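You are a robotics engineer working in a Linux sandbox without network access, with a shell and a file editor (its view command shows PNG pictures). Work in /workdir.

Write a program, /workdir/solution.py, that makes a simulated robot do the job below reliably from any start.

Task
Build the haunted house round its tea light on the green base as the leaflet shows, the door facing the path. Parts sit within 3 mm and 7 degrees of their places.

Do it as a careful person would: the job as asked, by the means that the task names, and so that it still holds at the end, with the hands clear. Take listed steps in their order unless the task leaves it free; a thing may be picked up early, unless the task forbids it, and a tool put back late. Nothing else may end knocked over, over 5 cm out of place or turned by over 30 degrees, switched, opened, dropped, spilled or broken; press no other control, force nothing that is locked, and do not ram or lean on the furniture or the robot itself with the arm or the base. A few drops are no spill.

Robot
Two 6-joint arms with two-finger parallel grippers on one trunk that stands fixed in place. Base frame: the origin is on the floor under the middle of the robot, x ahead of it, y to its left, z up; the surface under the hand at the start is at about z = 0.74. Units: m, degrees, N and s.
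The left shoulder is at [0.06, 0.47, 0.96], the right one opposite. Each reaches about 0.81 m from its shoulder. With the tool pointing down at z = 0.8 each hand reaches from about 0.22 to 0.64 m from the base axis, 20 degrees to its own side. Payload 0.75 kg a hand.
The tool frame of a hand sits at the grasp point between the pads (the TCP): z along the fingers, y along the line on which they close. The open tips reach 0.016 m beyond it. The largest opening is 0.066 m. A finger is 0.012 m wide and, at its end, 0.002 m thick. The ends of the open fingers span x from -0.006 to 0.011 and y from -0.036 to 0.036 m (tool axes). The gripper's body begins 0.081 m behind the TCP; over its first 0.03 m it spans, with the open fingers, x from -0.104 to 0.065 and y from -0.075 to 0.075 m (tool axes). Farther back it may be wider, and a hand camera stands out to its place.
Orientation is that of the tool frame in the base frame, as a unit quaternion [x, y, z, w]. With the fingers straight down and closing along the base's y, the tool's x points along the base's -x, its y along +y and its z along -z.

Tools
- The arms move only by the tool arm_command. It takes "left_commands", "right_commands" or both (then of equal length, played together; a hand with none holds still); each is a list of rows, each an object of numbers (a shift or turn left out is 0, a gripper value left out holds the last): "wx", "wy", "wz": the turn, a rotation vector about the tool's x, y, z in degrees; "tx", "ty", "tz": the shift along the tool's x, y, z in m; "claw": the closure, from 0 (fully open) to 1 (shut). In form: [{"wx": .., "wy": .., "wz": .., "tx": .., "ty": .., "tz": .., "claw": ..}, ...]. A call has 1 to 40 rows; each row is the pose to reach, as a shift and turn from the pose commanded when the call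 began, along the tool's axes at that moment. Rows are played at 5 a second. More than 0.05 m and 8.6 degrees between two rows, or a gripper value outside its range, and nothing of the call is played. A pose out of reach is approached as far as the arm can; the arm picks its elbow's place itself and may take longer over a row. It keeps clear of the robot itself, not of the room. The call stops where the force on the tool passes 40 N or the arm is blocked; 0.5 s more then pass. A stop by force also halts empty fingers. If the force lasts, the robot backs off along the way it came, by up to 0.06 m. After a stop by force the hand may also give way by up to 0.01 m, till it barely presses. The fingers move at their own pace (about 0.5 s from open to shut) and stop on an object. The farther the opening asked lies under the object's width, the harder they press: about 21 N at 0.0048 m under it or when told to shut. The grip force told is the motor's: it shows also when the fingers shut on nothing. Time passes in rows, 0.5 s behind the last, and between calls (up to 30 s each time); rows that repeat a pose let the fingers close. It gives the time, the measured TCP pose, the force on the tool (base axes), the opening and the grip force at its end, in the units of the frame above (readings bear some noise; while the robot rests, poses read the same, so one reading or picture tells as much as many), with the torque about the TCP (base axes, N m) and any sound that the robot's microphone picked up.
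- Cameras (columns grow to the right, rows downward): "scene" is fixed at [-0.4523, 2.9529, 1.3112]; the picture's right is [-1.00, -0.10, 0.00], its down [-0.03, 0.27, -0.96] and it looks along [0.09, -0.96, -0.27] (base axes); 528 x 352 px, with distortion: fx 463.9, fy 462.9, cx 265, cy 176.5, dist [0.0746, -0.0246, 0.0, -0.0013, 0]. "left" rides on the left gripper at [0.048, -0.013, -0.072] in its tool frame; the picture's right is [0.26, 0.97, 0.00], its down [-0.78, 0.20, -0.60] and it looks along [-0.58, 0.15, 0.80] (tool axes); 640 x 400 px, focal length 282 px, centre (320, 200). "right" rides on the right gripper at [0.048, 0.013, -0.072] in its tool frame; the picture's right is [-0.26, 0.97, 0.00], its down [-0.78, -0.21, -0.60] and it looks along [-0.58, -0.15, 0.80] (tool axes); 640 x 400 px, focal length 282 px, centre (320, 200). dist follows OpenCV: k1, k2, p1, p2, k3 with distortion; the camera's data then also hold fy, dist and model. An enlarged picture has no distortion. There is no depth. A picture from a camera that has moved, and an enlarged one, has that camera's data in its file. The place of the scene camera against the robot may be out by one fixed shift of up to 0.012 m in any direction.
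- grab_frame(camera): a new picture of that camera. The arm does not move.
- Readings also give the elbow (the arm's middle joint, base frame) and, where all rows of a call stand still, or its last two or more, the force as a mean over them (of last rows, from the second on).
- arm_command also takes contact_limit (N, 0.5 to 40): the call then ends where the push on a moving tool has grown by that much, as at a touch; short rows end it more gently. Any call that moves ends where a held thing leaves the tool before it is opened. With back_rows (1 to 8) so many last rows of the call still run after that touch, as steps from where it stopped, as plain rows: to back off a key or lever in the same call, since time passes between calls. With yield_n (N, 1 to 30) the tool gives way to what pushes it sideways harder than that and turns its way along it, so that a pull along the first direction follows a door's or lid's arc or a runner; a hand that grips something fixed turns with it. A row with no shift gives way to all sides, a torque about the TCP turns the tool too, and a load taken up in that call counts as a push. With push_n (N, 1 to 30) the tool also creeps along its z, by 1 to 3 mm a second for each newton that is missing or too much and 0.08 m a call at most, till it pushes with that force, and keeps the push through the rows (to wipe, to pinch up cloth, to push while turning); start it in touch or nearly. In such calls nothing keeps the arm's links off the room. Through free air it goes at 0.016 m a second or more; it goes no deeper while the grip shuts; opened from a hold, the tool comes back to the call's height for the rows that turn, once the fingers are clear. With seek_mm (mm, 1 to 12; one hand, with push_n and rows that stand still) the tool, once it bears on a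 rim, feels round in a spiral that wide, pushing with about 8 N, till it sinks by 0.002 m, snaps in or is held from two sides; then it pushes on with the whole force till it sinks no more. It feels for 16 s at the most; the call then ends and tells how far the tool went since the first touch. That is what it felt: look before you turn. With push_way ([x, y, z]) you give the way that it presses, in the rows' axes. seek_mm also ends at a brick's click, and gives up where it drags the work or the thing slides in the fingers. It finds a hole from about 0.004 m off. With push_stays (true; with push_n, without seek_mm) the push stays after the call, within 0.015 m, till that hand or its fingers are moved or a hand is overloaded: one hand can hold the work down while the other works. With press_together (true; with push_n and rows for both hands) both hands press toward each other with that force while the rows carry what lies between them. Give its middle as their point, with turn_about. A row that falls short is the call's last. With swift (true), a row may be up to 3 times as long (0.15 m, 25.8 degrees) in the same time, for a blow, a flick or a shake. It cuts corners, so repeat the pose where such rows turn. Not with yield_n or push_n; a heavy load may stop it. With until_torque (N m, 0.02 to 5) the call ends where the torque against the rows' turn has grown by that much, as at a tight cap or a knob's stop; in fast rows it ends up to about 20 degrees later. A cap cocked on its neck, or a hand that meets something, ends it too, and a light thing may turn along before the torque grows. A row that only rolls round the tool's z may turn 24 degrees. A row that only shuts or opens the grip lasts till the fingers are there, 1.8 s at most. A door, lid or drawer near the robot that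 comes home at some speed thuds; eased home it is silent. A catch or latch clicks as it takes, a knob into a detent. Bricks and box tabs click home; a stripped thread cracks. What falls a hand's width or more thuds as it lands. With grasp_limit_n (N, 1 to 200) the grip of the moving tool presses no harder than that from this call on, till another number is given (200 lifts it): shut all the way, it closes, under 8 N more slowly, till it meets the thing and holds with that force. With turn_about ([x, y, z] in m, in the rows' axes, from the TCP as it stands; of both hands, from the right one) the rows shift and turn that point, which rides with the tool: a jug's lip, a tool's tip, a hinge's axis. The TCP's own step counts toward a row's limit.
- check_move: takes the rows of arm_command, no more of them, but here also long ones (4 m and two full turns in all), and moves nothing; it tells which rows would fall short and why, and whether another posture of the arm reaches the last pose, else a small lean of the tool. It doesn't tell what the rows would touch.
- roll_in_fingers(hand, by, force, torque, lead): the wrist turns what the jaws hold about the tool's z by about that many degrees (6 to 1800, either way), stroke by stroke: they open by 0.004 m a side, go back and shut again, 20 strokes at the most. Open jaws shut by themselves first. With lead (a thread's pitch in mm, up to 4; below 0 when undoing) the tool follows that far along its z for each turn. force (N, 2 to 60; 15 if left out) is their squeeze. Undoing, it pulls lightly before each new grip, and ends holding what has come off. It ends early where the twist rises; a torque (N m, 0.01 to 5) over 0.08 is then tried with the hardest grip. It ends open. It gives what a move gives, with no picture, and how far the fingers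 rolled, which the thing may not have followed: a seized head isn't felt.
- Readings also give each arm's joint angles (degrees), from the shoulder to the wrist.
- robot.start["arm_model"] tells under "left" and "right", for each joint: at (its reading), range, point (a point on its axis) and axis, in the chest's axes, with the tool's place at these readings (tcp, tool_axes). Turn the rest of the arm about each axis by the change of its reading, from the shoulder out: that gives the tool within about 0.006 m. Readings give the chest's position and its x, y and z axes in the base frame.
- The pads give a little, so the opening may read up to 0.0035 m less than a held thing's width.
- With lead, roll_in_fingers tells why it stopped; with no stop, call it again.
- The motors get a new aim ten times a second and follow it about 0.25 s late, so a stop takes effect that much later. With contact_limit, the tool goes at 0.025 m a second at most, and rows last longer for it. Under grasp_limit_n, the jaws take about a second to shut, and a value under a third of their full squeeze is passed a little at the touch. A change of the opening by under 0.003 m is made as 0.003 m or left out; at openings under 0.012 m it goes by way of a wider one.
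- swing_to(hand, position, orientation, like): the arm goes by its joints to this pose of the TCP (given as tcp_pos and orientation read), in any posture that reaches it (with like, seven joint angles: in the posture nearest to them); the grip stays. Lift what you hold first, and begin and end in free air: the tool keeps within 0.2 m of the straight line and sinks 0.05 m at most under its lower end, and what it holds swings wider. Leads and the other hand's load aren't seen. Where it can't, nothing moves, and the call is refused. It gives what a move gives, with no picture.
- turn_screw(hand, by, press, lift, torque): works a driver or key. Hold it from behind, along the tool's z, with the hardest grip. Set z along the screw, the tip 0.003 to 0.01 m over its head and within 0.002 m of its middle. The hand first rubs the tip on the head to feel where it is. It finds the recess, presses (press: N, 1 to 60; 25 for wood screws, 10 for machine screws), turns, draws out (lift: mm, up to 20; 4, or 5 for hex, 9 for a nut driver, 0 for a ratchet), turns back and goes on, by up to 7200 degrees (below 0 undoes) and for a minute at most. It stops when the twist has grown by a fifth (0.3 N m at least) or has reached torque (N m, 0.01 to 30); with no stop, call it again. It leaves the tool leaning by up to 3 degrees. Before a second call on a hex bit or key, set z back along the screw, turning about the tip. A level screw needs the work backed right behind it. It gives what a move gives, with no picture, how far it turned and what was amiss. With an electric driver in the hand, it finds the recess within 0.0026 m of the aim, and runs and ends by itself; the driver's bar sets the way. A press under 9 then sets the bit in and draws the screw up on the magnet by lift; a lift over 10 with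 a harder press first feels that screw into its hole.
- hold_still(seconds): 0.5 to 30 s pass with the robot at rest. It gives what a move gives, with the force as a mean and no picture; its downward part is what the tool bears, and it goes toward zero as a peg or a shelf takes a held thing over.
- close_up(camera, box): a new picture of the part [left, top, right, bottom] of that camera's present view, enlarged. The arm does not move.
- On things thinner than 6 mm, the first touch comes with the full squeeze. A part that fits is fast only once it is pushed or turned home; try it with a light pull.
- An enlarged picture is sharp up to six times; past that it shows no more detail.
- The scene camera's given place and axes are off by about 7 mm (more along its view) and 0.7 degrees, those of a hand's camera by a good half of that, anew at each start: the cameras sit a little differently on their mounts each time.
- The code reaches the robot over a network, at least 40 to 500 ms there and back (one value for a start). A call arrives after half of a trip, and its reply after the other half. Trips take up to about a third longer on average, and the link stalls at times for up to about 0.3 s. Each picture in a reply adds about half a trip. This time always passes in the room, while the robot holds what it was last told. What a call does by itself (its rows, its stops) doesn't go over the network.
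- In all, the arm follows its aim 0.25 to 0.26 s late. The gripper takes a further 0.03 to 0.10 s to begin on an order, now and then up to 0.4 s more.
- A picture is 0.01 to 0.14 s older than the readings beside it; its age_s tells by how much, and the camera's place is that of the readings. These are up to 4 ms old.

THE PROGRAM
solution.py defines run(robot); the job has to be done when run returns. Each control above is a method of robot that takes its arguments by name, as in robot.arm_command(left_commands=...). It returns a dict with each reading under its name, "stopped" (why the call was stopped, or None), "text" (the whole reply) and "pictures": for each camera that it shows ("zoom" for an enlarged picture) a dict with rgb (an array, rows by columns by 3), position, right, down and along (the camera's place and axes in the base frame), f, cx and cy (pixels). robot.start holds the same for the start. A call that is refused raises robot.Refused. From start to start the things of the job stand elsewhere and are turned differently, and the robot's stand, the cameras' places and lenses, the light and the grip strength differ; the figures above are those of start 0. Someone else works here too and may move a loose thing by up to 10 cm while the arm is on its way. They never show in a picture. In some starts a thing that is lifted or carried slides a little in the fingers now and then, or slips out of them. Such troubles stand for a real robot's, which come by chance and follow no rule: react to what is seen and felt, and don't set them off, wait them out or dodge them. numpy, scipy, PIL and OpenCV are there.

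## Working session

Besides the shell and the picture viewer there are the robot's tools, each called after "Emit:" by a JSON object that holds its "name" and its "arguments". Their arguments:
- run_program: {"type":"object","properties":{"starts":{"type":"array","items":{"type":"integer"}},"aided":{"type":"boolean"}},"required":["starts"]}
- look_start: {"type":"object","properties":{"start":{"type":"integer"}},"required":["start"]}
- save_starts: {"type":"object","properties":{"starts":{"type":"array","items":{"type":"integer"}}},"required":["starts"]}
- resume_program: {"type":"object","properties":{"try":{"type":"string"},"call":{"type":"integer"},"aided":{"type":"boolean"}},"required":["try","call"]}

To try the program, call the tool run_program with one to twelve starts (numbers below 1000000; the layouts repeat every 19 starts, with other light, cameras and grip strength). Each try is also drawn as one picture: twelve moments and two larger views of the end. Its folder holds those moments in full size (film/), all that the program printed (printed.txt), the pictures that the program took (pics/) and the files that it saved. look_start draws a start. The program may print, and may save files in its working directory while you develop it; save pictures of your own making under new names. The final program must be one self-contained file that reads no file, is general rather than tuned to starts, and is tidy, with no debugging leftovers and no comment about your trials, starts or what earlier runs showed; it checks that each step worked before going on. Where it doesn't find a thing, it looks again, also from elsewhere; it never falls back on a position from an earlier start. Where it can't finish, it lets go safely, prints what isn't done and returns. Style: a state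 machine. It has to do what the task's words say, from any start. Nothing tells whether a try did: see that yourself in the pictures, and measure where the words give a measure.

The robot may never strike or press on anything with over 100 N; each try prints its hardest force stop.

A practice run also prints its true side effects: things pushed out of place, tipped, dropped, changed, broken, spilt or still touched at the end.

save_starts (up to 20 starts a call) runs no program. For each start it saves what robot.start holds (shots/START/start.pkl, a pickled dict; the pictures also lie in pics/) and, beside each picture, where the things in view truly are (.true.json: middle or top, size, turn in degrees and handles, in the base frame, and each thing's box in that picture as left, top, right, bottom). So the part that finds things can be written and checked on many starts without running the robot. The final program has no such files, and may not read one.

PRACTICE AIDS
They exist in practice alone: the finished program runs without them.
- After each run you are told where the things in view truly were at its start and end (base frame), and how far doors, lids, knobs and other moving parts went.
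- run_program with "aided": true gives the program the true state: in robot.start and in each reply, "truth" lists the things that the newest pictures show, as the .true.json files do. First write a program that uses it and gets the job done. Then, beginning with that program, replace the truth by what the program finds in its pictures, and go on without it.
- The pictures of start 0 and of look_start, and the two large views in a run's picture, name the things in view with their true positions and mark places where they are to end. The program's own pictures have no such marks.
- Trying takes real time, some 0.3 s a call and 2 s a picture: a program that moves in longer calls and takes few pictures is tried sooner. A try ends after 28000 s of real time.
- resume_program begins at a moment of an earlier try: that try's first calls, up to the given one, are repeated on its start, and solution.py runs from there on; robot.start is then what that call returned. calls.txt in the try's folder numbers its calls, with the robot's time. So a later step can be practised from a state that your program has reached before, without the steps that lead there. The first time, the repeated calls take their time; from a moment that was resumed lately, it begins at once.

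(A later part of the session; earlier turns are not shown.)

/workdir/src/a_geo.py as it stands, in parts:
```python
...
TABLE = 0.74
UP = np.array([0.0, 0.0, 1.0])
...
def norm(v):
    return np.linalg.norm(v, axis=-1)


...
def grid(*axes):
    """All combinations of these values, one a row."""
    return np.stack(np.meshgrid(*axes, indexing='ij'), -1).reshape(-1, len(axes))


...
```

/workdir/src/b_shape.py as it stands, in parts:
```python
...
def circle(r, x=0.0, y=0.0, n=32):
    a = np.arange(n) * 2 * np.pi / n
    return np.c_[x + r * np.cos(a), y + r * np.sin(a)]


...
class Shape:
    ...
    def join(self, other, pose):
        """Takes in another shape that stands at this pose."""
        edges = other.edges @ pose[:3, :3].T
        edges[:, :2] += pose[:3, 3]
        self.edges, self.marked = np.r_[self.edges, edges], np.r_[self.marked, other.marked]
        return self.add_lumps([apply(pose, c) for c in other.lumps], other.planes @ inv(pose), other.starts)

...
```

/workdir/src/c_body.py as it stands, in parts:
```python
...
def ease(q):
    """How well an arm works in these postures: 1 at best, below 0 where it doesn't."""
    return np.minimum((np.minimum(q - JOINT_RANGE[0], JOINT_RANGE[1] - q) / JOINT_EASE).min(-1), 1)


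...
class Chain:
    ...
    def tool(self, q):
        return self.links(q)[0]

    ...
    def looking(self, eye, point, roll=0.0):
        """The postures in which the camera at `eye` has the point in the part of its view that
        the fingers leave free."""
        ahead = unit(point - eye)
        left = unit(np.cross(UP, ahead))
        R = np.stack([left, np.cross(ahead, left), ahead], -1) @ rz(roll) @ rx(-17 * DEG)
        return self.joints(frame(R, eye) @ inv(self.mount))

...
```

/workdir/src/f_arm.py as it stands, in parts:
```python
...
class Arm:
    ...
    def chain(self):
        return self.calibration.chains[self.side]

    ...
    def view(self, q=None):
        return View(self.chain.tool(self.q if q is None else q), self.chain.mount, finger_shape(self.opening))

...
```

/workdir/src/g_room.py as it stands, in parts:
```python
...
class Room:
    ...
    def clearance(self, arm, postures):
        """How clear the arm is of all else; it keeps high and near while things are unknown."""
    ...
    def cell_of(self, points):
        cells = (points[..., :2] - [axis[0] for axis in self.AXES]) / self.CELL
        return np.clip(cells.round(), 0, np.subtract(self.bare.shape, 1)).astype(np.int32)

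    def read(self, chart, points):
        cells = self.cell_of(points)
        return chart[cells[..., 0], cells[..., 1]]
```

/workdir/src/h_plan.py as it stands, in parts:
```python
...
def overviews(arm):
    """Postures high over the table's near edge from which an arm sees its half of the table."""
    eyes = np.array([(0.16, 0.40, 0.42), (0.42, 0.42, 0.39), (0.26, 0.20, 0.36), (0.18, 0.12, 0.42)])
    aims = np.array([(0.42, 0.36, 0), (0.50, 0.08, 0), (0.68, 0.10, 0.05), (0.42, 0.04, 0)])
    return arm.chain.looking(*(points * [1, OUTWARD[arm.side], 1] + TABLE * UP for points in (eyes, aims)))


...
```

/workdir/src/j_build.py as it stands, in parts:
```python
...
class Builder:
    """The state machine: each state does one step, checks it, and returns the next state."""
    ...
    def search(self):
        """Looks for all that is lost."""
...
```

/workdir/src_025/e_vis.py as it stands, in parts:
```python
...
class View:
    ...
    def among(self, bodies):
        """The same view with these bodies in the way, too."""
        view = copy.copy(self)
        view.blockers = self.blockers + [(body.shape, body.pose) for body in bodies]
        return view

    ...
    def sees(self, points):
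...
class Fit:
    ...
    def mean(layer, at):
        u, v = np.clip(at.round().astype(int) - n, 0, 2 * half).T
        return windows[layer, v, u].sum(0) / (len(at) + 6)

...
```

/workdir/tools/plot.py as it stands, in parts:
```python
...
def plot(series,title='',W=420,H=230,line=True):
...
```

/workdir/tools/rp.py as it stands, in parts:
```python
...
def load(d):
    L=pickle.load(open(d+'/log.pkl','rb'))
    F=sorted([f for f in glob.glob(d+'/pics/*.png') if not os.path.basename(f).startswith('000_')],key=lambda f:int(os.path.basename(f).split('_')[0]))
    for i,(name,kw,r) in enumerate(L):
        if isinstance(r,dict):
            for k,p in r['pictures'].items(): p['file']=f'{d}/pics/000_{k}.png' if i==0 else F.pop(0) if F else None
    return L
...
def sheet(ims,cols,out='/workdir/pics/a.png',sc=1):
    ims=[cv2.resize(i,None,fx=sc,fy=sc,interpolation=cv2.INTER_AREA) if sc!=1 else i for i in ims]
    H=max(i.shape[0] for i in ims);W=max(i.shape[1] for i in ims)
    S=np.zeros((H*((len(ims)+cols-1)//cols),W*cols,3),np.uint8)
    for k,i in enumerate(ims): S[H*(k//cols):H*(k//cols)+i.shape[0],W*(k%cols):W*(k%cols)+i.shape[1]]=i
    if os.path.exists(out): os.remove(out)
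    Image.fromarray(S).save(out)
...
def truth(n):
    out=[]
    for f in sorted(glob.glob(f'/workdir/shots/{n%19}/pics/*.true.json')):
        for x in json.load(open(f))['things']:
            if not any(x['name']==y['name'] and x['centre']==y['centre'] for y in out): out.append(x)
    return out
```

```bash
cd /workdir/tools && cat > probes.py <<'E'
import sys,re,glob,numpy as np,collections
np.set_printoptions(precision=2,suppress=True,linewidth=200)
def vec(l,k): return np.array(re.search(k+r' \[([^]]*)\]',l)[1].split(),float)
S=collections.defaultdict(list); F=[]
for d in sorted(glob.glob(f'/workdir/runs/{sys.argv[1]}_*/trace.txt')):
    T=open(d).read().split('\n'); what=''
    for i,l in enumerate(T):
        if '== approach' in l or '== offer' in l: what=re.sub(r'.*cpu=\d+ ','',l).split(' cost')[0]
        if 'probe2' in l:
            bad='did not go in' in T[i+1]; p1=T[i-2]
            row=np.r_[vec(l,'belief'),vec(l,'seen'),vec(l,'part'),vec(l,'seat'),vec(p1,'part'),vec(p1,'seat')]
            if bad: F.append((d[-12:-10],l[:4],what,row,T[i-1],vec(l,'rot')))
            else: S[what.rsplit(' ',1)[0]].append(row)
for k,v in S.items():
    v=np.array(v); print(k,len(v)); r=np.sqrt((v**2).mean(0)).reshape(-1,3)
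    print('   rms belief',r[0],'seen',r[1],'part',r[2],'seat',r[3],'| p1 part',r[4],'seat',r[5], 'mean z',v[:,[2,5]].mean(0))
for n,c,what,row,low,rot in F:
    print(n,c,what,'belief',row[:3],'seen',row[3:6],'rot',rot,'\n      ',' '.join(re.findall(r'\[[^]]*\][-\d.]+',low)[-6:]))
E
python probes.py 026
```

```text
post 43
   rms belief [0.48 0.67 0.47] seen [0.45 0.53 0.43] part [0.36 0.61 0.3 ] seat [0.34 0.46 0.21] | p1 part [0.22 0.26 0.39] seat [0.17 0.16 0.21] mean z [0.36 0.3 ]
window wall 28
   rms belief [0.57 0.71 0.46] seen [0.89 1.53 1.07] part [0.85 1.24 0.96] seat [0.27 0.25 0.37] | p1 part [0.27 0.32 0.57] seat [0.21 0.18 0.16] mean z [0.3  0.44]
door wall 8
   rms belief [0.35 0.49 0.31] seen [0.58 0.93 0.72] part [0.43 0.9  0.57] seat [0.2  0.35 0.22] | p1 part [0.24 0.65 0.69] seat [0.17 0.25 0.23] mean z [0.11 0.04]
chimney 17
   rms belief [0.64 0.81 1.73] seen [0.6  0.83 1.8 ] part [0.54 0.98 0.47] seat [0.62 0.57 0.33] | p1 part [0.37 0.28 0.65] seat [0.24 0.26 0.27] mean z [0.79 0.58]
bat 9
   rms belief [0.64 0.46 0.81] seen [0.44 0.79 0.86] part [0.71 0.78 0.99] seat [0.41 0.65 0.23] | p1 part [0.66 0.69 0.81] seat [0.18 0.42 0.24] mean z [-0.26  0.36]
gravestone 8
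   rms belief [1.12 0.72 2.36] seen [1.6  1.08 3.34] part [0.86 0.56 0.82] seat [0.22 0.2  0.6 ] | p1 part [0.61 0.52 0.85] seat [0.12 0.14 0.41] mean z [1.06 1.85]
tree 8
   rms belief [0.79 0.65 2.17] seen [0.65 1.13 2.98] part [0.84 1.75 0.83] seat [0.38 0.87 0.95] | p1 part [0.31 0.69 0.85] seat [0.17 0.72 0.65] mean z [0.85 1.46]
69  156 post right belief [0.6 0.6 8.5] seen [-0.8 -0.8  8.5] rot [-1.6  0.7  1.1] 
       [0.2 0.3 1.7]0.3 [0.3 0.6 1.1]0.9 [0.0 0.2 -0.4]-0.3 [0.7 0.9 -0.7]1.5 [0.5 0.4 -1.2]3.4 [0.6 0.6 -1.5]7.1
69  637 bat right belief [ 0.1 -0.2  9.3] seen [-0.1 -0.5  9.2] rot [-1.2 -1.  -1.1] 
       [0.4 -0.5 10.3]2.2 [1.2 -0.4 4.9]1.6 [1.1 -0.2 3.6]-2.3 [0.1 -0.1 2.1]-2.2 [0.4 -0.1 1.8]-1.6 [0.1 -0.2 -0.7]1.6
69  861 bat left belief [ 2.6 -2.4  7.3] seen [ 3.5 -2.2  7.4] rot [-1.  -2.  -1.1] 
       [-0.1 -0.1 1.4]-0.4 [-0.1 -0.4 1.2]1.1 [0.3 -0.0 -0.8]2.0 [0.1 -0.5 -2.2]2.5 [2.1 -1.7 -2.5]7.8 [2.6 -2.4 -2.7]12.9
69  920 gravestone right belief [ 1.5  0.6 12. ] seen [ 1.8  0.2 10. ] rot [-0.1 -1.3  0.1] 
       [1.0 0.2 2.2]4.1 [1.0 0.2 2.2]4.4 [0.9 0.3 2.1]5.5 [1.0 0.2 2.2]4.0 [1.0 0.2 2.2]2.7 [1.5 0.6 2.0]7.6
71  220 post right belief [0.3 1.5 8.6] seen [0.1 0.7 8.5] rot [ 0.6 -0.9 -0.1] 
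       [0.3 0.7 0.6]0.8 [0.1 0.8 -1.0]1.1 [-0.5 0.6 -1.0]0.6 [-0.6 0.6 -0.9]0.3 [-0.7 -0.1 -1.3]-0.2 [0.3 1.5 -1.4]6.2
71  315 post right belief [0.8 0.9 8.6] seen [0.4 0.4 8.5] rot [ 0.2 -1.   0.1] 
       [0.6 0.8 1.1]0.8 [-0.1 -0.9 0.6]-0.2 [-0.2 -1.3 -0.8]0.7 [0.7 0.3 -1.2]1.7 [0.7 0.4 -1.3]4.7 [0.8 0.9 -1.4]6.8
73  697 gravestone left belief [ 0.8 -0.6  8.8] seen [ 1.  -1.5  8. ] rot [ 0.4  0.3 -0.4] 
       [0.6 -0.4 -0.3]-0.8 [0.7 -0.5 -0.5]2.3 [0.6 -0.4 -0.5]0.2 [0.7 -0.6 -1.1]3.8 [0.7 -0.6 -1.1]3.0 [0.8 -0.6 -1.2]8.0
73  797 tree right belief [1.6 3.  8.7] seen [-0.3  0.6  9.2] rot [ 0.4  1.7 -1.5] 
       [-0.0 -0.1 2.6]1.4 [0.0 0.2 -0.5]0.1 [0.2 0.7 -0.6]0.4 [-0.0 -0.1 -0.9]0.3 [1.0 1.9 -0.9]3.7 [1.6 3.0 -1.3]9.2
73  816 tree right belief [ 1.4  1.4 10.4] seen [1.2 0.3 9.2] rot [-0.9  1.6  2. ] 
       [-0.1 0.7 2.5]1.1 [-0.1 0.6 2.3]0.4 [0.0 0.7 0.4]1.9 [-0.0 0.6 0.5]-0.5 [-0.2 0.0 0.4]-0.1 [0.5 1.4 0.4]7.1
74  151 post right belief [0.8 1.  8.9] seen [0.8 0.3 7.9] rot [-0.3 -0.4 -0. ] 
       [-0.5 -0.1 0.7]1.0 [-0.6 -0.3 0.5]0.3 [0.5 0.2 -0.8]2.7 [0.6 0.4 -0.9]3.0 [0.6 0.4 -1.0]4.3 [0.8 1.0 -1.1]7.2
74  453 door wall left belief [ 2.2 -4.3 60.3] seen [ 2.4 -3.7 60.2] rot [ 0.2 -0.8  0.3] 
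       [0.6 -0.4 0.8]0.4 [0.5 -0.3 0.6]1.0 [0.1 0.3 -1.6]1.9 [0.3 0.1 -1.9]0.9 [0.5 -0.2 -3.1]1.1 [2.2 -4.3 -5.7]8.2
76  185 post right belief [0.8 1.1 8.5] seen [0.5 0.5 7.7] rot [-0.4  0.4  0. ] 
       [1.0 0.7 1.7]0.7 [-0.1 -0.5 0.8]0.0 [-0.5 -0.9 -0.3]0.5 [-0.1 -0.7 -0.8]0.6 [-0.2 -0.5 -1.1]1.2 [-0.1 1.1 -1.5]8.5
77  125 post right belief [1.5 2.  9.4] seen [1.4 1.3 9.3] rot [-0.2 -0.6  0.2] 
       [0.3 0.2 1.7]0.9 [0.9 1.2 0.9]1.5 [0.7 0.2 0.0]0.1 [0.6 0.0 -0.2]0.6 [-0.7 -0.0 -0.5]-0.9 [1.5 2.0 -0.6]4.1
80  182 post left belief [ 0.9 -0.8  9.2] seen [ 0.9 -0.9  9.2] rot [ 0.2  0.2 -0.3] 
       [-0.1 -0.6 6.1]1.8 [0.1 -0.6 2.5]1.4 [0.1 -0.5 1.0]1.1 [0.2 -0.6 0.4]0.2 [0.4 -0.6 -0.7]2.8 [0.9 -0.8 -0.8]5.5
87  181 post right belief [1.4 2.1 9.4] seen [1.2 1.9 9.8] rot [-0.2 -0.2  0.1] 
       [-0.3 0.1 0.9]0.6 [0.3 0.0 0.3]0.0 [0.6 0.3 -0.2]1.2 [0.7 0.5 -0.3]0.2 [1.8 2.5 -0.4]3.2 [1.4 2.1 -0.6]4.8
87  200 post right belief [0.7 0.8 8.1] seen [0.7 0.7 8.6] rot [-0.3 -0.3  0.3] 
       [0.7 0.6 0.3]0.9 [0.1 -0.5 0.0]0.2 [1.2 1.1 0.2]1.4 [0.7 0.5 -0.4]0.3 [0.4 0.1 -0.7]0.5 [0.7 0.8 -1.9]6.2
87  222 post right belief [1.  1.6 8.2] seen [-0.1 -0.2  8.7] rot [-1.6 -1.9  0.2] 
       [1.3 1.3 -0.4]3.4 [-0.7 -1.9 -1.0]-0.6 [-0.2 -1.1 -0.7]-0.3 [-0.2 -0.2 -1.7]1.0 [-0.3 0.3 -1.8]2.0 [0.1 1.6 -1.8]5.2
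87  278 post right belief [0.9 0.8 9.1] seen [1.  0.9 9. ] rot [-0.1 -0.   0.3] 
       [-0.5 0.7 0.9]-0.2 [0.8 0.8 0.8]1.2 [0.3 0.4 0.4]0.5 [0.8 0.9 -0.5]3.5 [-0.1 -0.0 -0.7]-0.2 [0.9 0.8 -0.9]4.5
87  299 post right belief [0.7 0.6 8.6] seen [0.9 0.7 8.7] rot [-0.4 -0.3  0.1] 
       [-0.0 -0.6 0.5]0.0 [1.0 1.2 -0.7]2.5 [1.0 1.1 -0.9]1.9 [-0.2 -0.2 -1.3]-1.0 [-0.1 -0.2 -1.4]0.1 [0.7 0.6 -1.4]4.3
87  863 gravestone right belief [1.7 2.1 8.7] seen [1.9 2.8 9.6] rot [0.1 0.3 0.4] 
       [0.6 -0.6 1.2]-0.2 [0.7 -0.7 -0.1]1.6 [0.6 -0.4 -1.1]1.1 [0.1 0.4 -1.4]2.3 [0.7 1.3 -1.1]4.2 [0.8 2.1 -1.3]6.0
```

```bash
cd /workdir/tools && cat > radial.py <<'E'
import sys,re,glob,numpy as np,collections
np.set_printoptions(precision=2,suppress=True,linewidth=200)
R=[]
for d in sorted(sum([glob.glob(f'/workdir/runs/{r}_*/trace.txt') for r in sys.argv[1:]],[])):
    T=open(d).read().split('\n')
    for i,l in enumerate(T):
        if '== approach' in l or '== offer' in l:
            m=re.search(r'cpu=\d+ (.*) (left|right) cost.* to (\[[^]]*\]|hand)',l); kind,side=m[1],m[2]
            if m[3]!='hand': at=np.array(m[3][1:-1].split(),float)
        if ' lower e' in l and ' e0' not in l:
            P=np.array([[*map(float,a.split()),float(b)] for a,b in re.findall(r'\[([^]]*)\]([-\d.]+)',l)])
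            u=at[:2]-[60,470 if side=='left' else -470]; r=np.linalg.norm(u); u/=r
            rad,tan=P[:,:2]@u,P[:,:2]@[-u[1],u[0]]
            bad=any('did not go in' in x for x in T[i+1:i+3])
            for k in range(1,len(P)): R.append((P[k-1,2],P[k,2],rad[k-1],rad[k],tan[k],P[k,3],bad and k==len(P)-1,r))
R=np.array(R)
for lo,hi in ((4,99),(2,4),(1,2),(0,1),(-1,0),(-2,-1),(-4,-2),(-8,-4),(-99,-8)):
    s=R[(R[:,0]>=lo)&(R[:,0]<hi)]
    for name,m in (('down',s[:,0]-s[:,1]>0.4),('stay',s[:,0]-s[:,1]<=0.4)):
        t=s[m]; print(f'from z {lo}..{hi} {name} n{len(t)} dz {np.mean(t[:,0]-t[:,1]):.1f} rad {t[:,3].mean():.2f}+-{t[:,3].std():.2f} tan {t[:,4].mean():.2f}+-{t[:,4].std():.2f} F {t[:,5].mean():.1f} fails {int(t[:,6].sum())}')
E
python radial.py 024 025 026
```

```text
from z 4..99 down n575 dz 3.1 rad 0.14+-0.80 tan 0.05+-0.52 F 0.7 fails 0
from z 4..99 stay n12 dz 0.1 rad 0.63+-0.59 tan 0.23+-0.55 F 0.5 fails 0
from z 2..4 down n387 dz 1.5 rad 0.13+-0.68 tan 0.02+-0.44 F 0.6 fails 1
from z 2..4 stay n166 dz 0.1 rad 0.52+-0.56 tan -0.02+-0.49 F 0.5 fails 1
from z 1..2 down n284 dz 1.3 rad -0.00+-0.60 tan -0.02+-0.39 F 0.7 fails 1
from z 1..2 stay n197 dz 0.1 rad 0.30+-0.57 tan 0.05+-0.45 F 0.3 fails 0
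from z 0..1 down n264 dz 1.4 rad 0.02+-0.68 tan 0.01+-0.35 F 0.8 fails 0
from z 0..1 stay n261 dz 0.1 rad 0.28+-0.64 tan 0.01+-0.47 F 0.6 fails 4
from z -1..0 down n250 dz 1.4 rad 0.04+-0.67 tan -0.02+-0.35 F 1.0 fails 4
from z -1..0 stay n242 dz 0.1 rad 0.53+-0.77 tan -0.02+-0.38 F 1.3 fails 18
from z -2..-1 down n209 dz 1.8 rad 0.02+-0.62 tan -0.00+-0.34 F 0.8 fails 1
from z -2..-1 stay n129 dz 0.1 rad 0.56+-0.69 tan -0.04+-0.34 F 1.7 fails 18
from z -4..-2 down n250 dz 4.5 rad 0.44+-0.83 tan 0.04+-0.39 F 1.7 fails 4
from z -4..-2 stay n21 dz 0.1 rad 1.08+-1.09 tan -0.02+-0.45 F 5.2 fails 2
from z -8..-4 down n176 dz 5.3 rad 0.46+-0.82 tan 0.01+-0.37 F 2.3 fails 0
from z -8..-4 stay n24 dz 0.1 rad 0.89+-0.47 tan -0.01+-0.40 F 2.8 fails 0
from z -99..-8 down n380 dz 11.7 rad 0.11+-0.82 tan 0.03+-0.39 F 1.6 fails 0
from z -99..-8 stay n63 dz 0.1 rad 0.63+-0.74 tan 0.20+-0.40 F 3.2 fails 0
```

```bash
cd /workdir/tools && export OMP_NUM_THREADS=1 && cat > cover.py <<'E'
from rp import *
from j_build import *
import matplotlib; matplotlib.use('Agg'); import matplotlib.pyplot as plt
class R: start=pickle.load(open('/workdir/shots/0/start.pkl','rb')); Refused=KeyError
b=Builder(R); room=b.room; cells=room.cells+0.015*UP; n=np.zeros(len(cells))
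for arm in room.arms:
    for q in overviews(arm):
        v=arm.view(q).among([room.deck]); n+=v.sees(cells)*(norm(cells-v.eye)<0.62); print(arm.side,np.degrees(q),ease(q),room.clearance(arm,q[None]))
plt.figure(figsize=(12,7)); plt.imshow(n.reshape(room.bare.shape),origin='lower',extent=(-.62,.62,.15,.85),vmax=4); plt.colorbar()
for k in range(19):
    for x in truth(k): plt.plot(x['centre'][1],x['centre'][0],'r.' if any(s in x['name'] for s in ('light','chimney','roof','storey')) else 'k.',ms=5)
plt.gca().invert_xaxis(); plt.tight_layout(); plt.savefig('../pics/a.png',dpi=80)
E
python cover.py
```

```text
Traceback (most recent call last):
  File "/workdir/tools/cover.py", line 3, in <module>
    import matplotlib; matplotlib.use('Agg'); import matplotlib.pyplot as plt
    ^^^^^^^^^^^^^^^^^
ModuleNotFoundError: No module named 'matplotlib'
```

View /workdir/pics/a.png

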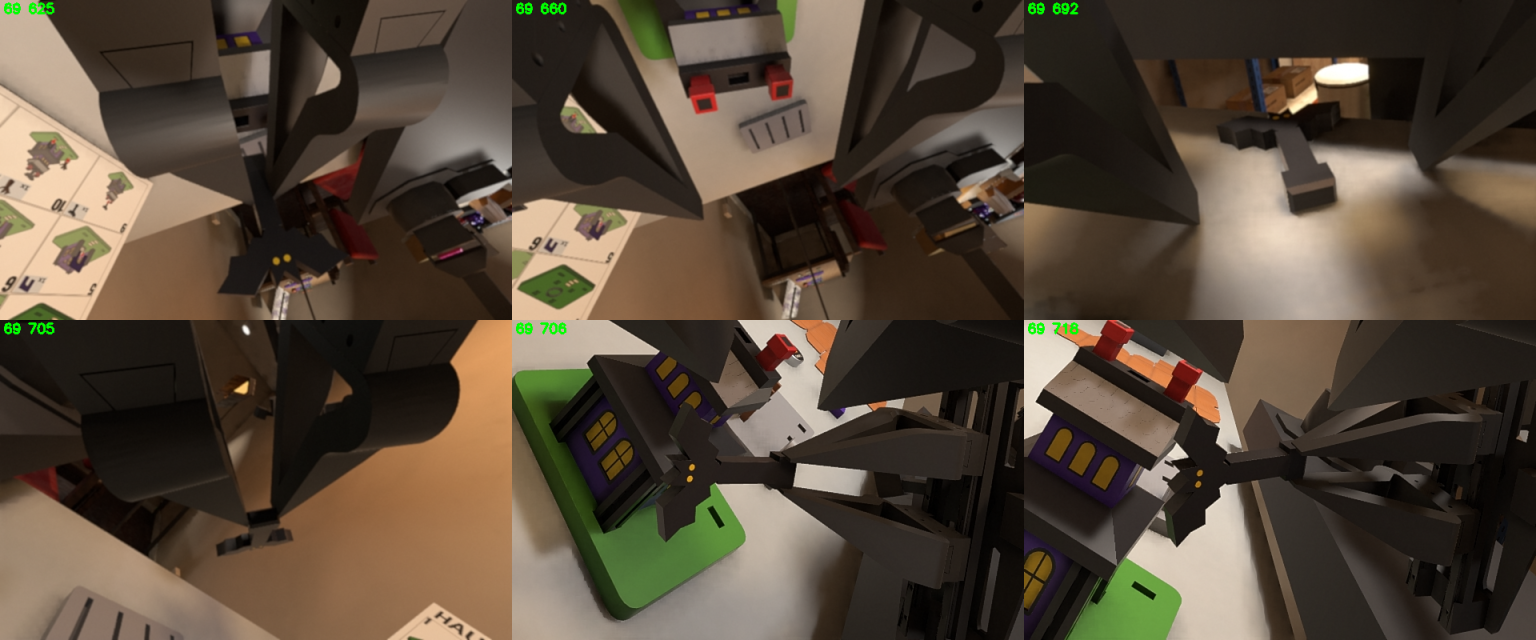

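```bash
cd /workdir/tools && export OMP_NUM_THREADS=1 && cat > cover.py <<'E'
from rp import *
from j_build import *
class R: start=pickle.load(open('/workdir/shots/0/start.pkl','rb')); Refused=KeyError
b=Builder(R); room=b.room; cells=room.cells+0.015*UP; n=np.zeros(len(cells))
for arm in room.arms:
    for q in overviews(arm):
        v=arm.view(q).among([room.deck]); n+=v.sees(cells)*(norm(cells-v.eye)<0.62); print(arm.side,np.degrees(q),round(ease(q),2),room.clearance(arm,q[None]),arm.chain.tool(q)[:3,3])
im=cv2.resize(np.uint8(np.minimum(n,4).reshape(room.bare.shape)*60),None,fx=4,fy=4,interpolation=0); im=np.dstack([im]*3)
for k in range(19):
    for x in truth(k):
        c=room.cell_of(np.array(x['centre']))*4; cv2.circle(im,(int(c[1]),int(c[0])),3,(255,0,0) if any(s in x['name'] for s in ('light','chimney','slate','storey')) else (0,120,255),-1)
sheet([np.ascontiguousarray(im[::-1,::-1])],1)
E
python cover.py
```

```text
left [-31.12 -40.68 117.39   4.69  91.76  -6.92] 1.0 [0.06] [0.22 0.39 1.1 ]
left [ -7.61   0.66  87.88 -20.83  83.64  84.88] 1.0 [0.06] [0.44 0.35 1.08]
left [-57.17  -8.56 104.72  26.98  60.2  -37.6 ] 1.0 [0.06] [0.34 0.18 1.07]
left [-68.26   5.44  76.54   8.7   90.58 -34.33] 1.0 [0.06] [0.24 0.1  1.1 ]
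right [ 31.12 -40.67 117.38  -4.68  91.78   6.86] 1.0 [0.06] [ 0.22 -0.39  1.1 ]
right [  7.63   0.66  87.89  20.8   83.65 -84.94] 1.0 [0.06] [ 0.44 -0.35  1.08]
right [ 57.17  -8.54 104.71 -26.95  60.21  37.52] 1.0 [0.06] [ 0.34 -0.18  1.07]
right [68.25  5.45 76.52 -8.68 90.59 34.26] 1.0 [0.02] [ 0.24 -0.1   1.1 ]
```

View /workdir/pics/a.png

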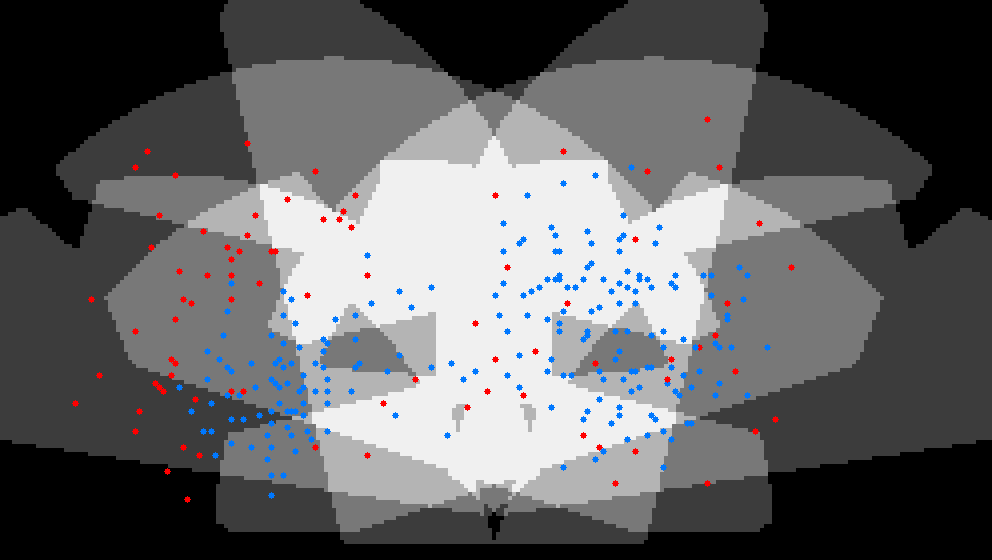

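```bash
cd /workdir/tools && export OMP_NUM_THREADS=1 && cat > t32.py <<'E'
from rp import *
from j_build import *
class R: start=pickle.load(open('/workdir/shots/0/start.pkl','rb')); Refused=KeyError
b=Builder(R); room=b.room; cells=room.cells+0.015*UP
cells=cells[(cells[:,0]>.19)&(cells[:,0]<.68)&(cells[:,1]>0)&(cells[:,1]<.56)][::5]; n=np.zeros(len(cells))
for arm in room.arms:
    for q in overviews(arm):
        v=arm.view(q).among([room.deck]); n+=v.sees(cells)*(norm(cells-v.eye)<0.62)
arm=room.arms[0]; w=0.3**n; out=[]
for ex,ey,ez,ax,ay in grid(np.arange(.2,.5,.04),np.arange(.2,.6,.05),(.36,.4,.44),np.arange(.24,.45,.04),np.arange(.3,.55,.04)):
    q=arm.chain.looking(np.array([ex,ey,ez+TABLE]),np.array([ax,ay,TABLE]))
    if ease(q)>0.7 and arm.chain.tool(q)[0,3]<.45:
        v=arm.view(q).among([room.deck]); out.append(((v.sees(cells)*(norm(cells-v.eye)<0.62))@w/w.sum(),ex,ey,ez,ax,ay,*np.degrees(q),ease(q),room.clearance(arm,q[None])[0]))
out=np.array(out); print(out[np.argsort(-out[:,0])[:12]])
E
python t32.py
```

```text
[[  0.96   0.32   0.45   0.44   0.32   0.42 -21.54 -14.85 100.28  14.84 100.15  85.2    0.9    0.06]
 [  0.96   0.28   0.45   0.44   0.28   0.42 -25.01 -21.72 106.28  14.53 101.86  82.02   0.82   0.06]
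 [  0.95   0.32   0.5    0.44   0.32   0.42  -8.74 -17.77 101.29   9.3   97.82  97.25   1.     0.06]
 [  0.95   0.28   0.5    0.44   0.28   0.42 -10.3  -25.12 107.3    9.3   99.39  95.93   0.94   0.06]
 [  0.94   0.32   0.55   0.44   0.32   0.42   5.06 -17.99 100.17   3.19  97.54 110.32   1.     0.06]
 [  0.94   0.28   0.5    0.44   0.28   0.46 -12.85 -24.89 108.42  14.26  99.47  93.97   0.93   0.06]
 [  0.94   0.32   0.5    0.44   0.32   0.46 -10.93 -17.57 102.4   14.3   97.73  95.52   1.     0.06]
 [  0.93   0.28   0.55   0.44   0.28   0.42   5.97 -25.38 106.17   3.19  98.87 111.31   0.96   0.06]
 [  0.93   0.28   0.5    0.4    0.28   0.46 -12.6  -25.3  116.24  13.59  92.1   92.37   1.     0.06]
 [  0.93   0.32   0.5    0.4    0.32   0.46 -10.71 -17.79 110.11  13.67  90.32  93.88   1.     0.06]
 [  0.93   0.32   0.55   0.44   0.32   0.46   2.77 -18.25 101.42   8.11  96.38 108.54   1.     0.06]
 [  0.93   0.24   0.45   0.44   0.24   0.42 -29.69 -28.4  111.32  14.08 104.6   77.81   0.7    0.06]]
```

```bash
cd /workdir/tools && export OMP_NUM_THREADS=1 && cp -r ../src ../src_026 && (python dump.py 26 69 > /tmp/d69.txt 2>&1 &) ; (python dump.py 26 77 > /tmp/d77.txt 2>&1 &) ; cat /tmp/ed.py; sed -n 1,146p ../src/b_shape.py; grep -n "def spread" -A14 ../src/a_geo.py; grep -n "def level_spread" -A8 ../src/a_geo.py
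```

```text
def sub(f,a,b):
    s=open(f).read(); assert s.count(a)==1,(f,a,s.count(a)); open(f,'w').write(s.replace(a,b))
def between(f,a,b,new):
    s=open(f).read(); assert s.count(a)==1,(f,a,s.count(a)); i=s.index(a); j=s.index(b,i) if b else len(s); open(f,'w').write(s[:i]+new+s[j:])
from a_geo import *
#---
# ---------------------------------------------------------------- shapes

def rect(w, d, x=0.0, y=0.0, r=0.0, n=5):
    """The outline of a rectangle about (x, y), with corners of n points rounded by r."""
    out = []
    for k, (sx, sy) in enumerate([(1, 1), (-1, 1), (-1, -1), (1, -1)]):
        for a in (k + np.linspace(0, 1, n if r else 1)) * np.pi / 2:
            out.append([x + sx * (w / 2 - r) + r * np.cos(a), y + sy * (d / 2 - r) + r * np.sin(a)])
    return np.array(out)


def circle(r, x=0.0, y=0.0, n=32):
    a = np.arange(n) * 2 * np.pi / n
    return np.c_[x + r * np.cos(a), y + r * np.sin(a)]


def arch(w, bottom, top, x=0.0):
    bow = circle(w / 2, x, top - w / 2, 20)[:11]
    return np.vstack([[x + w / 2, bottom], bow, [x - w / 2, bottom]])


def mirrored(half):
    """An outline from its right half, listed from the bottom up."""
    half = np.array(half, float)
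    return np.vstack([half, half[half[:, 0] > 0][::-1] * [-1, 1]])


def level(outline, z):
    return np.c_[outline, np.full(len(outline), float(z))]


def upright(outline, y):
    return np.c_[outline[:, 0], np.full(len(outline), float(y)), outline[:, 1]]


def area_normal(ring):
    return unit(np.cross(ring, np.roll(ring, -1, 0)).sum(0))


class Shape:
    """A body as edges to find in pictures and as convex lumps that hide and collide."""

    def __init__(self):
        self.edges = np.zeros((0, 4, 3))        # two ends and the normals of the two faces
        self.marked = np.zeros(0, bool)         # shows even where it is no outline
        self.lumps = []                         # corners of each
        self.planes, self.starts = np.zeros((0, 4)), []

    def add_edges(self, a, b, n1, n2, marked=None):
        rows = np.stack(np.broadcast_arrays(a * MM, b * MM, n1, n2), 1)
        if marked is None:
            marked = (rows[:, 2] * rows[:, 3]).sum(1) < np.cos(35 * DEG)
        self.edges = np.concatenate([self.edges, rows])
        self.marked = np.r_[self.marked, np.broadcast_to(marked, len(rows))]

    def add_lumps(self, lumps, planes, starts):
        self.starts += [len(self.planes) + k for k in starts]
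        self.planes = np.vstack([self.planes, planes])
        self.lumps += lumps
        self.corners = np.vstack(self.lumps)
        self.low, self.high = self.corners.min(0), self.corners.max(0)
        self.middle = (self.low + self.high) / 2
        self.radius = norm(self.corners - self.middle).max()
        return self

    def lump(self, *rings):
        points = np.vstack(rings) * MM
        hull = ConvexHull(points)
        box = np.r_[np.c_[np.eye(3), -points.max(0)], np.c_[-np.eye(3), points.min(0)]]
        planes = np.unique(np.r_[hull.equations, box].round(6), axis=0)
        return self.add_lumps([points[hull.vertices]], planes, [0])

    def loft(self, *rings, ends=(True, True), marked=None, convex=True):
        """The body through these outlines, which follow each other along their normal."""
        rings = np.array(rings)
        if area_normal(rings[0]) @ (rings[-1].mean(0) - rings[0].mean(0)) < 0:
            rings = rings[:, ::-1]
        ahead = np.roll(rings, -1, 1)
        sides = unit(np.cross(ahead[:-1] - rings[1:], ahead[1:] - rings[:-1]))
        faces = [-area_normal(rings[0])] + list(sides) + [area_normal(rings[-1])]
        for k in range(len(rings)):
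            if (k > 0 or ends[0]) and (k < len(rings) - 1 or ends[1]):
                self.add_edges(rings[k], ahead[k], faces[k], faces[k + 1], marked)
        for k, side in enumerate(sides):
            self.add_edges(rings[k], rings[k + 1], side, np.roll(side, 1, 0), marked)
        return self.lump(*rings) if convex else self

    def cutout(self, outline, thickness):
        """A flat figure that stands in the x-z plane."""
        front, back = upright(outline, -thickness / 2), upright(outline, thickness / 2)
        self.loft(front, back, convex=False)
        for corners in Delaunay(outline).simplices:
            middle = tuple(outline[corners].mean(0))
            if cv2.pointPolygonTest(outline.astype(np.float32), middle, True) > 0.05:
                self.lump(front[corners], back[corners])
        return self

    def mark(self, ring, normal=UP, closed=True):
        """An outline on a face: paint, or the rim of a socket."""
        a, b = (ring, np.roll(ring, -1, 0)) if closed else (ring[:-1], ring[1:])
        self.add_edges(a, b, normal, normal, True)
        return self

    def mark_faces(self, outline, y, turn=0.0, closed=True):
        """The same outline on the front and on the back."""
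        for k in (-1, 1):
            self.mark(upright(outline, k * y) @ rz(turn).T, k * rz(turn)[:, 1], closed)
        return self

    def join(self, other, pose):
        """Takes in another shape that stands at this pose."""
        edges = other.edges @ pose[:3, :3].T
        edges[:, :2] += pose[:3, 3]
        self.edges, self.marked = np.r_[self.edges, edges], np.r_[self.marked, other.marked]
        return self.add_lumps([apply(pose, c) for c in other.lumps], other.planes @ inv(pose), other.starts)

    def clearance(self, points, enough=0.06):
        """About how far these points lie outside the body, exactly only up to `enough`."""
        gap = functools.reduce(np.maximum, (np.abs(points - self.middle) - (self.high - self.middle)).T).T
        near = gap < enough
        if near.any():
            each = np.split(self.planes[:, :3] @ points[near].T + self.planes[:, 3:], self.starts[1:])
            gap[near] = np.min([lump.max(0) for lump in each], 0)
        return gap

    def hides(self, eye, points, margin):
        """Which points lie behind the body, grown by margin, as seen from eye."""
        rays = points - eye
        nearest = np.clip(rays @ (self.middle - eye) / (rays * rays).sum(1), 0, 1)
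        hidden = norm(eye + nearest[:, None] * rays - self.middle) < self.radius + 2 * abs(margin)
        if hidden.any():
            rate = rays[hidden] @ self.planes[:, :3].T
            rate[np.abs(rate) < 1e-12] = 1e-12
            t = (margin - self.planes[:, :3] @ eye - self.planes[:, 3]) / rate
            enter = np.maximum.reduceat(np.where(rate < 0, t, 0.0), self.starts, 1)
            leave = np.minimum.reduceat(np.where(rate > 0, t, 1.0), self.starts, 1)
            hidden[hidden] = (np.maximum(enter, 0) < np.minimum(leave, 1)).any(1)
        return hidden

    def filling(self, step):
        """Points of a grid of about that step which lie in the body."""
        counts = np.ceil((self.high - self.low) / step).astype(int)
        points = grid(*[np.linspace(a, b, 2 * n + 1)[1::2] for a, b, n in zip(self.low, self.high, counts)])
        return points[self.clearance(points) < 0]
123:def spread(shifts, turns):
124-    """The covariance of a pose from its deviations along and about x, y, z in mm and degrees."""
125-    return np.diag(np.square(np.r_[np.ones(3) * shifts * MM, np.ones(3) * turns * DEG]))
126-
127-
128-def level_spread(pose, along, about, up=0.5, lean=0.2):
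129-    """Such a covariance, in the pose's own frame, for deviations on the table."""
130-    R = adjoint(frame(pose[:3, :3].T))
131-    return R @ spread((along, along, up), (lean, lean, about)) @ R.T
128:def level_spread(pose, along, about, up=0.5, lean=0.2):
129-    """Such a covariance, in the pose's own frame, for deviations on the table."""
130-    R = adjoint(frame(pose[:3, :3].T))
131-    return R @ spread((along, along, up), (lean, lean, about)) @ R.T
```

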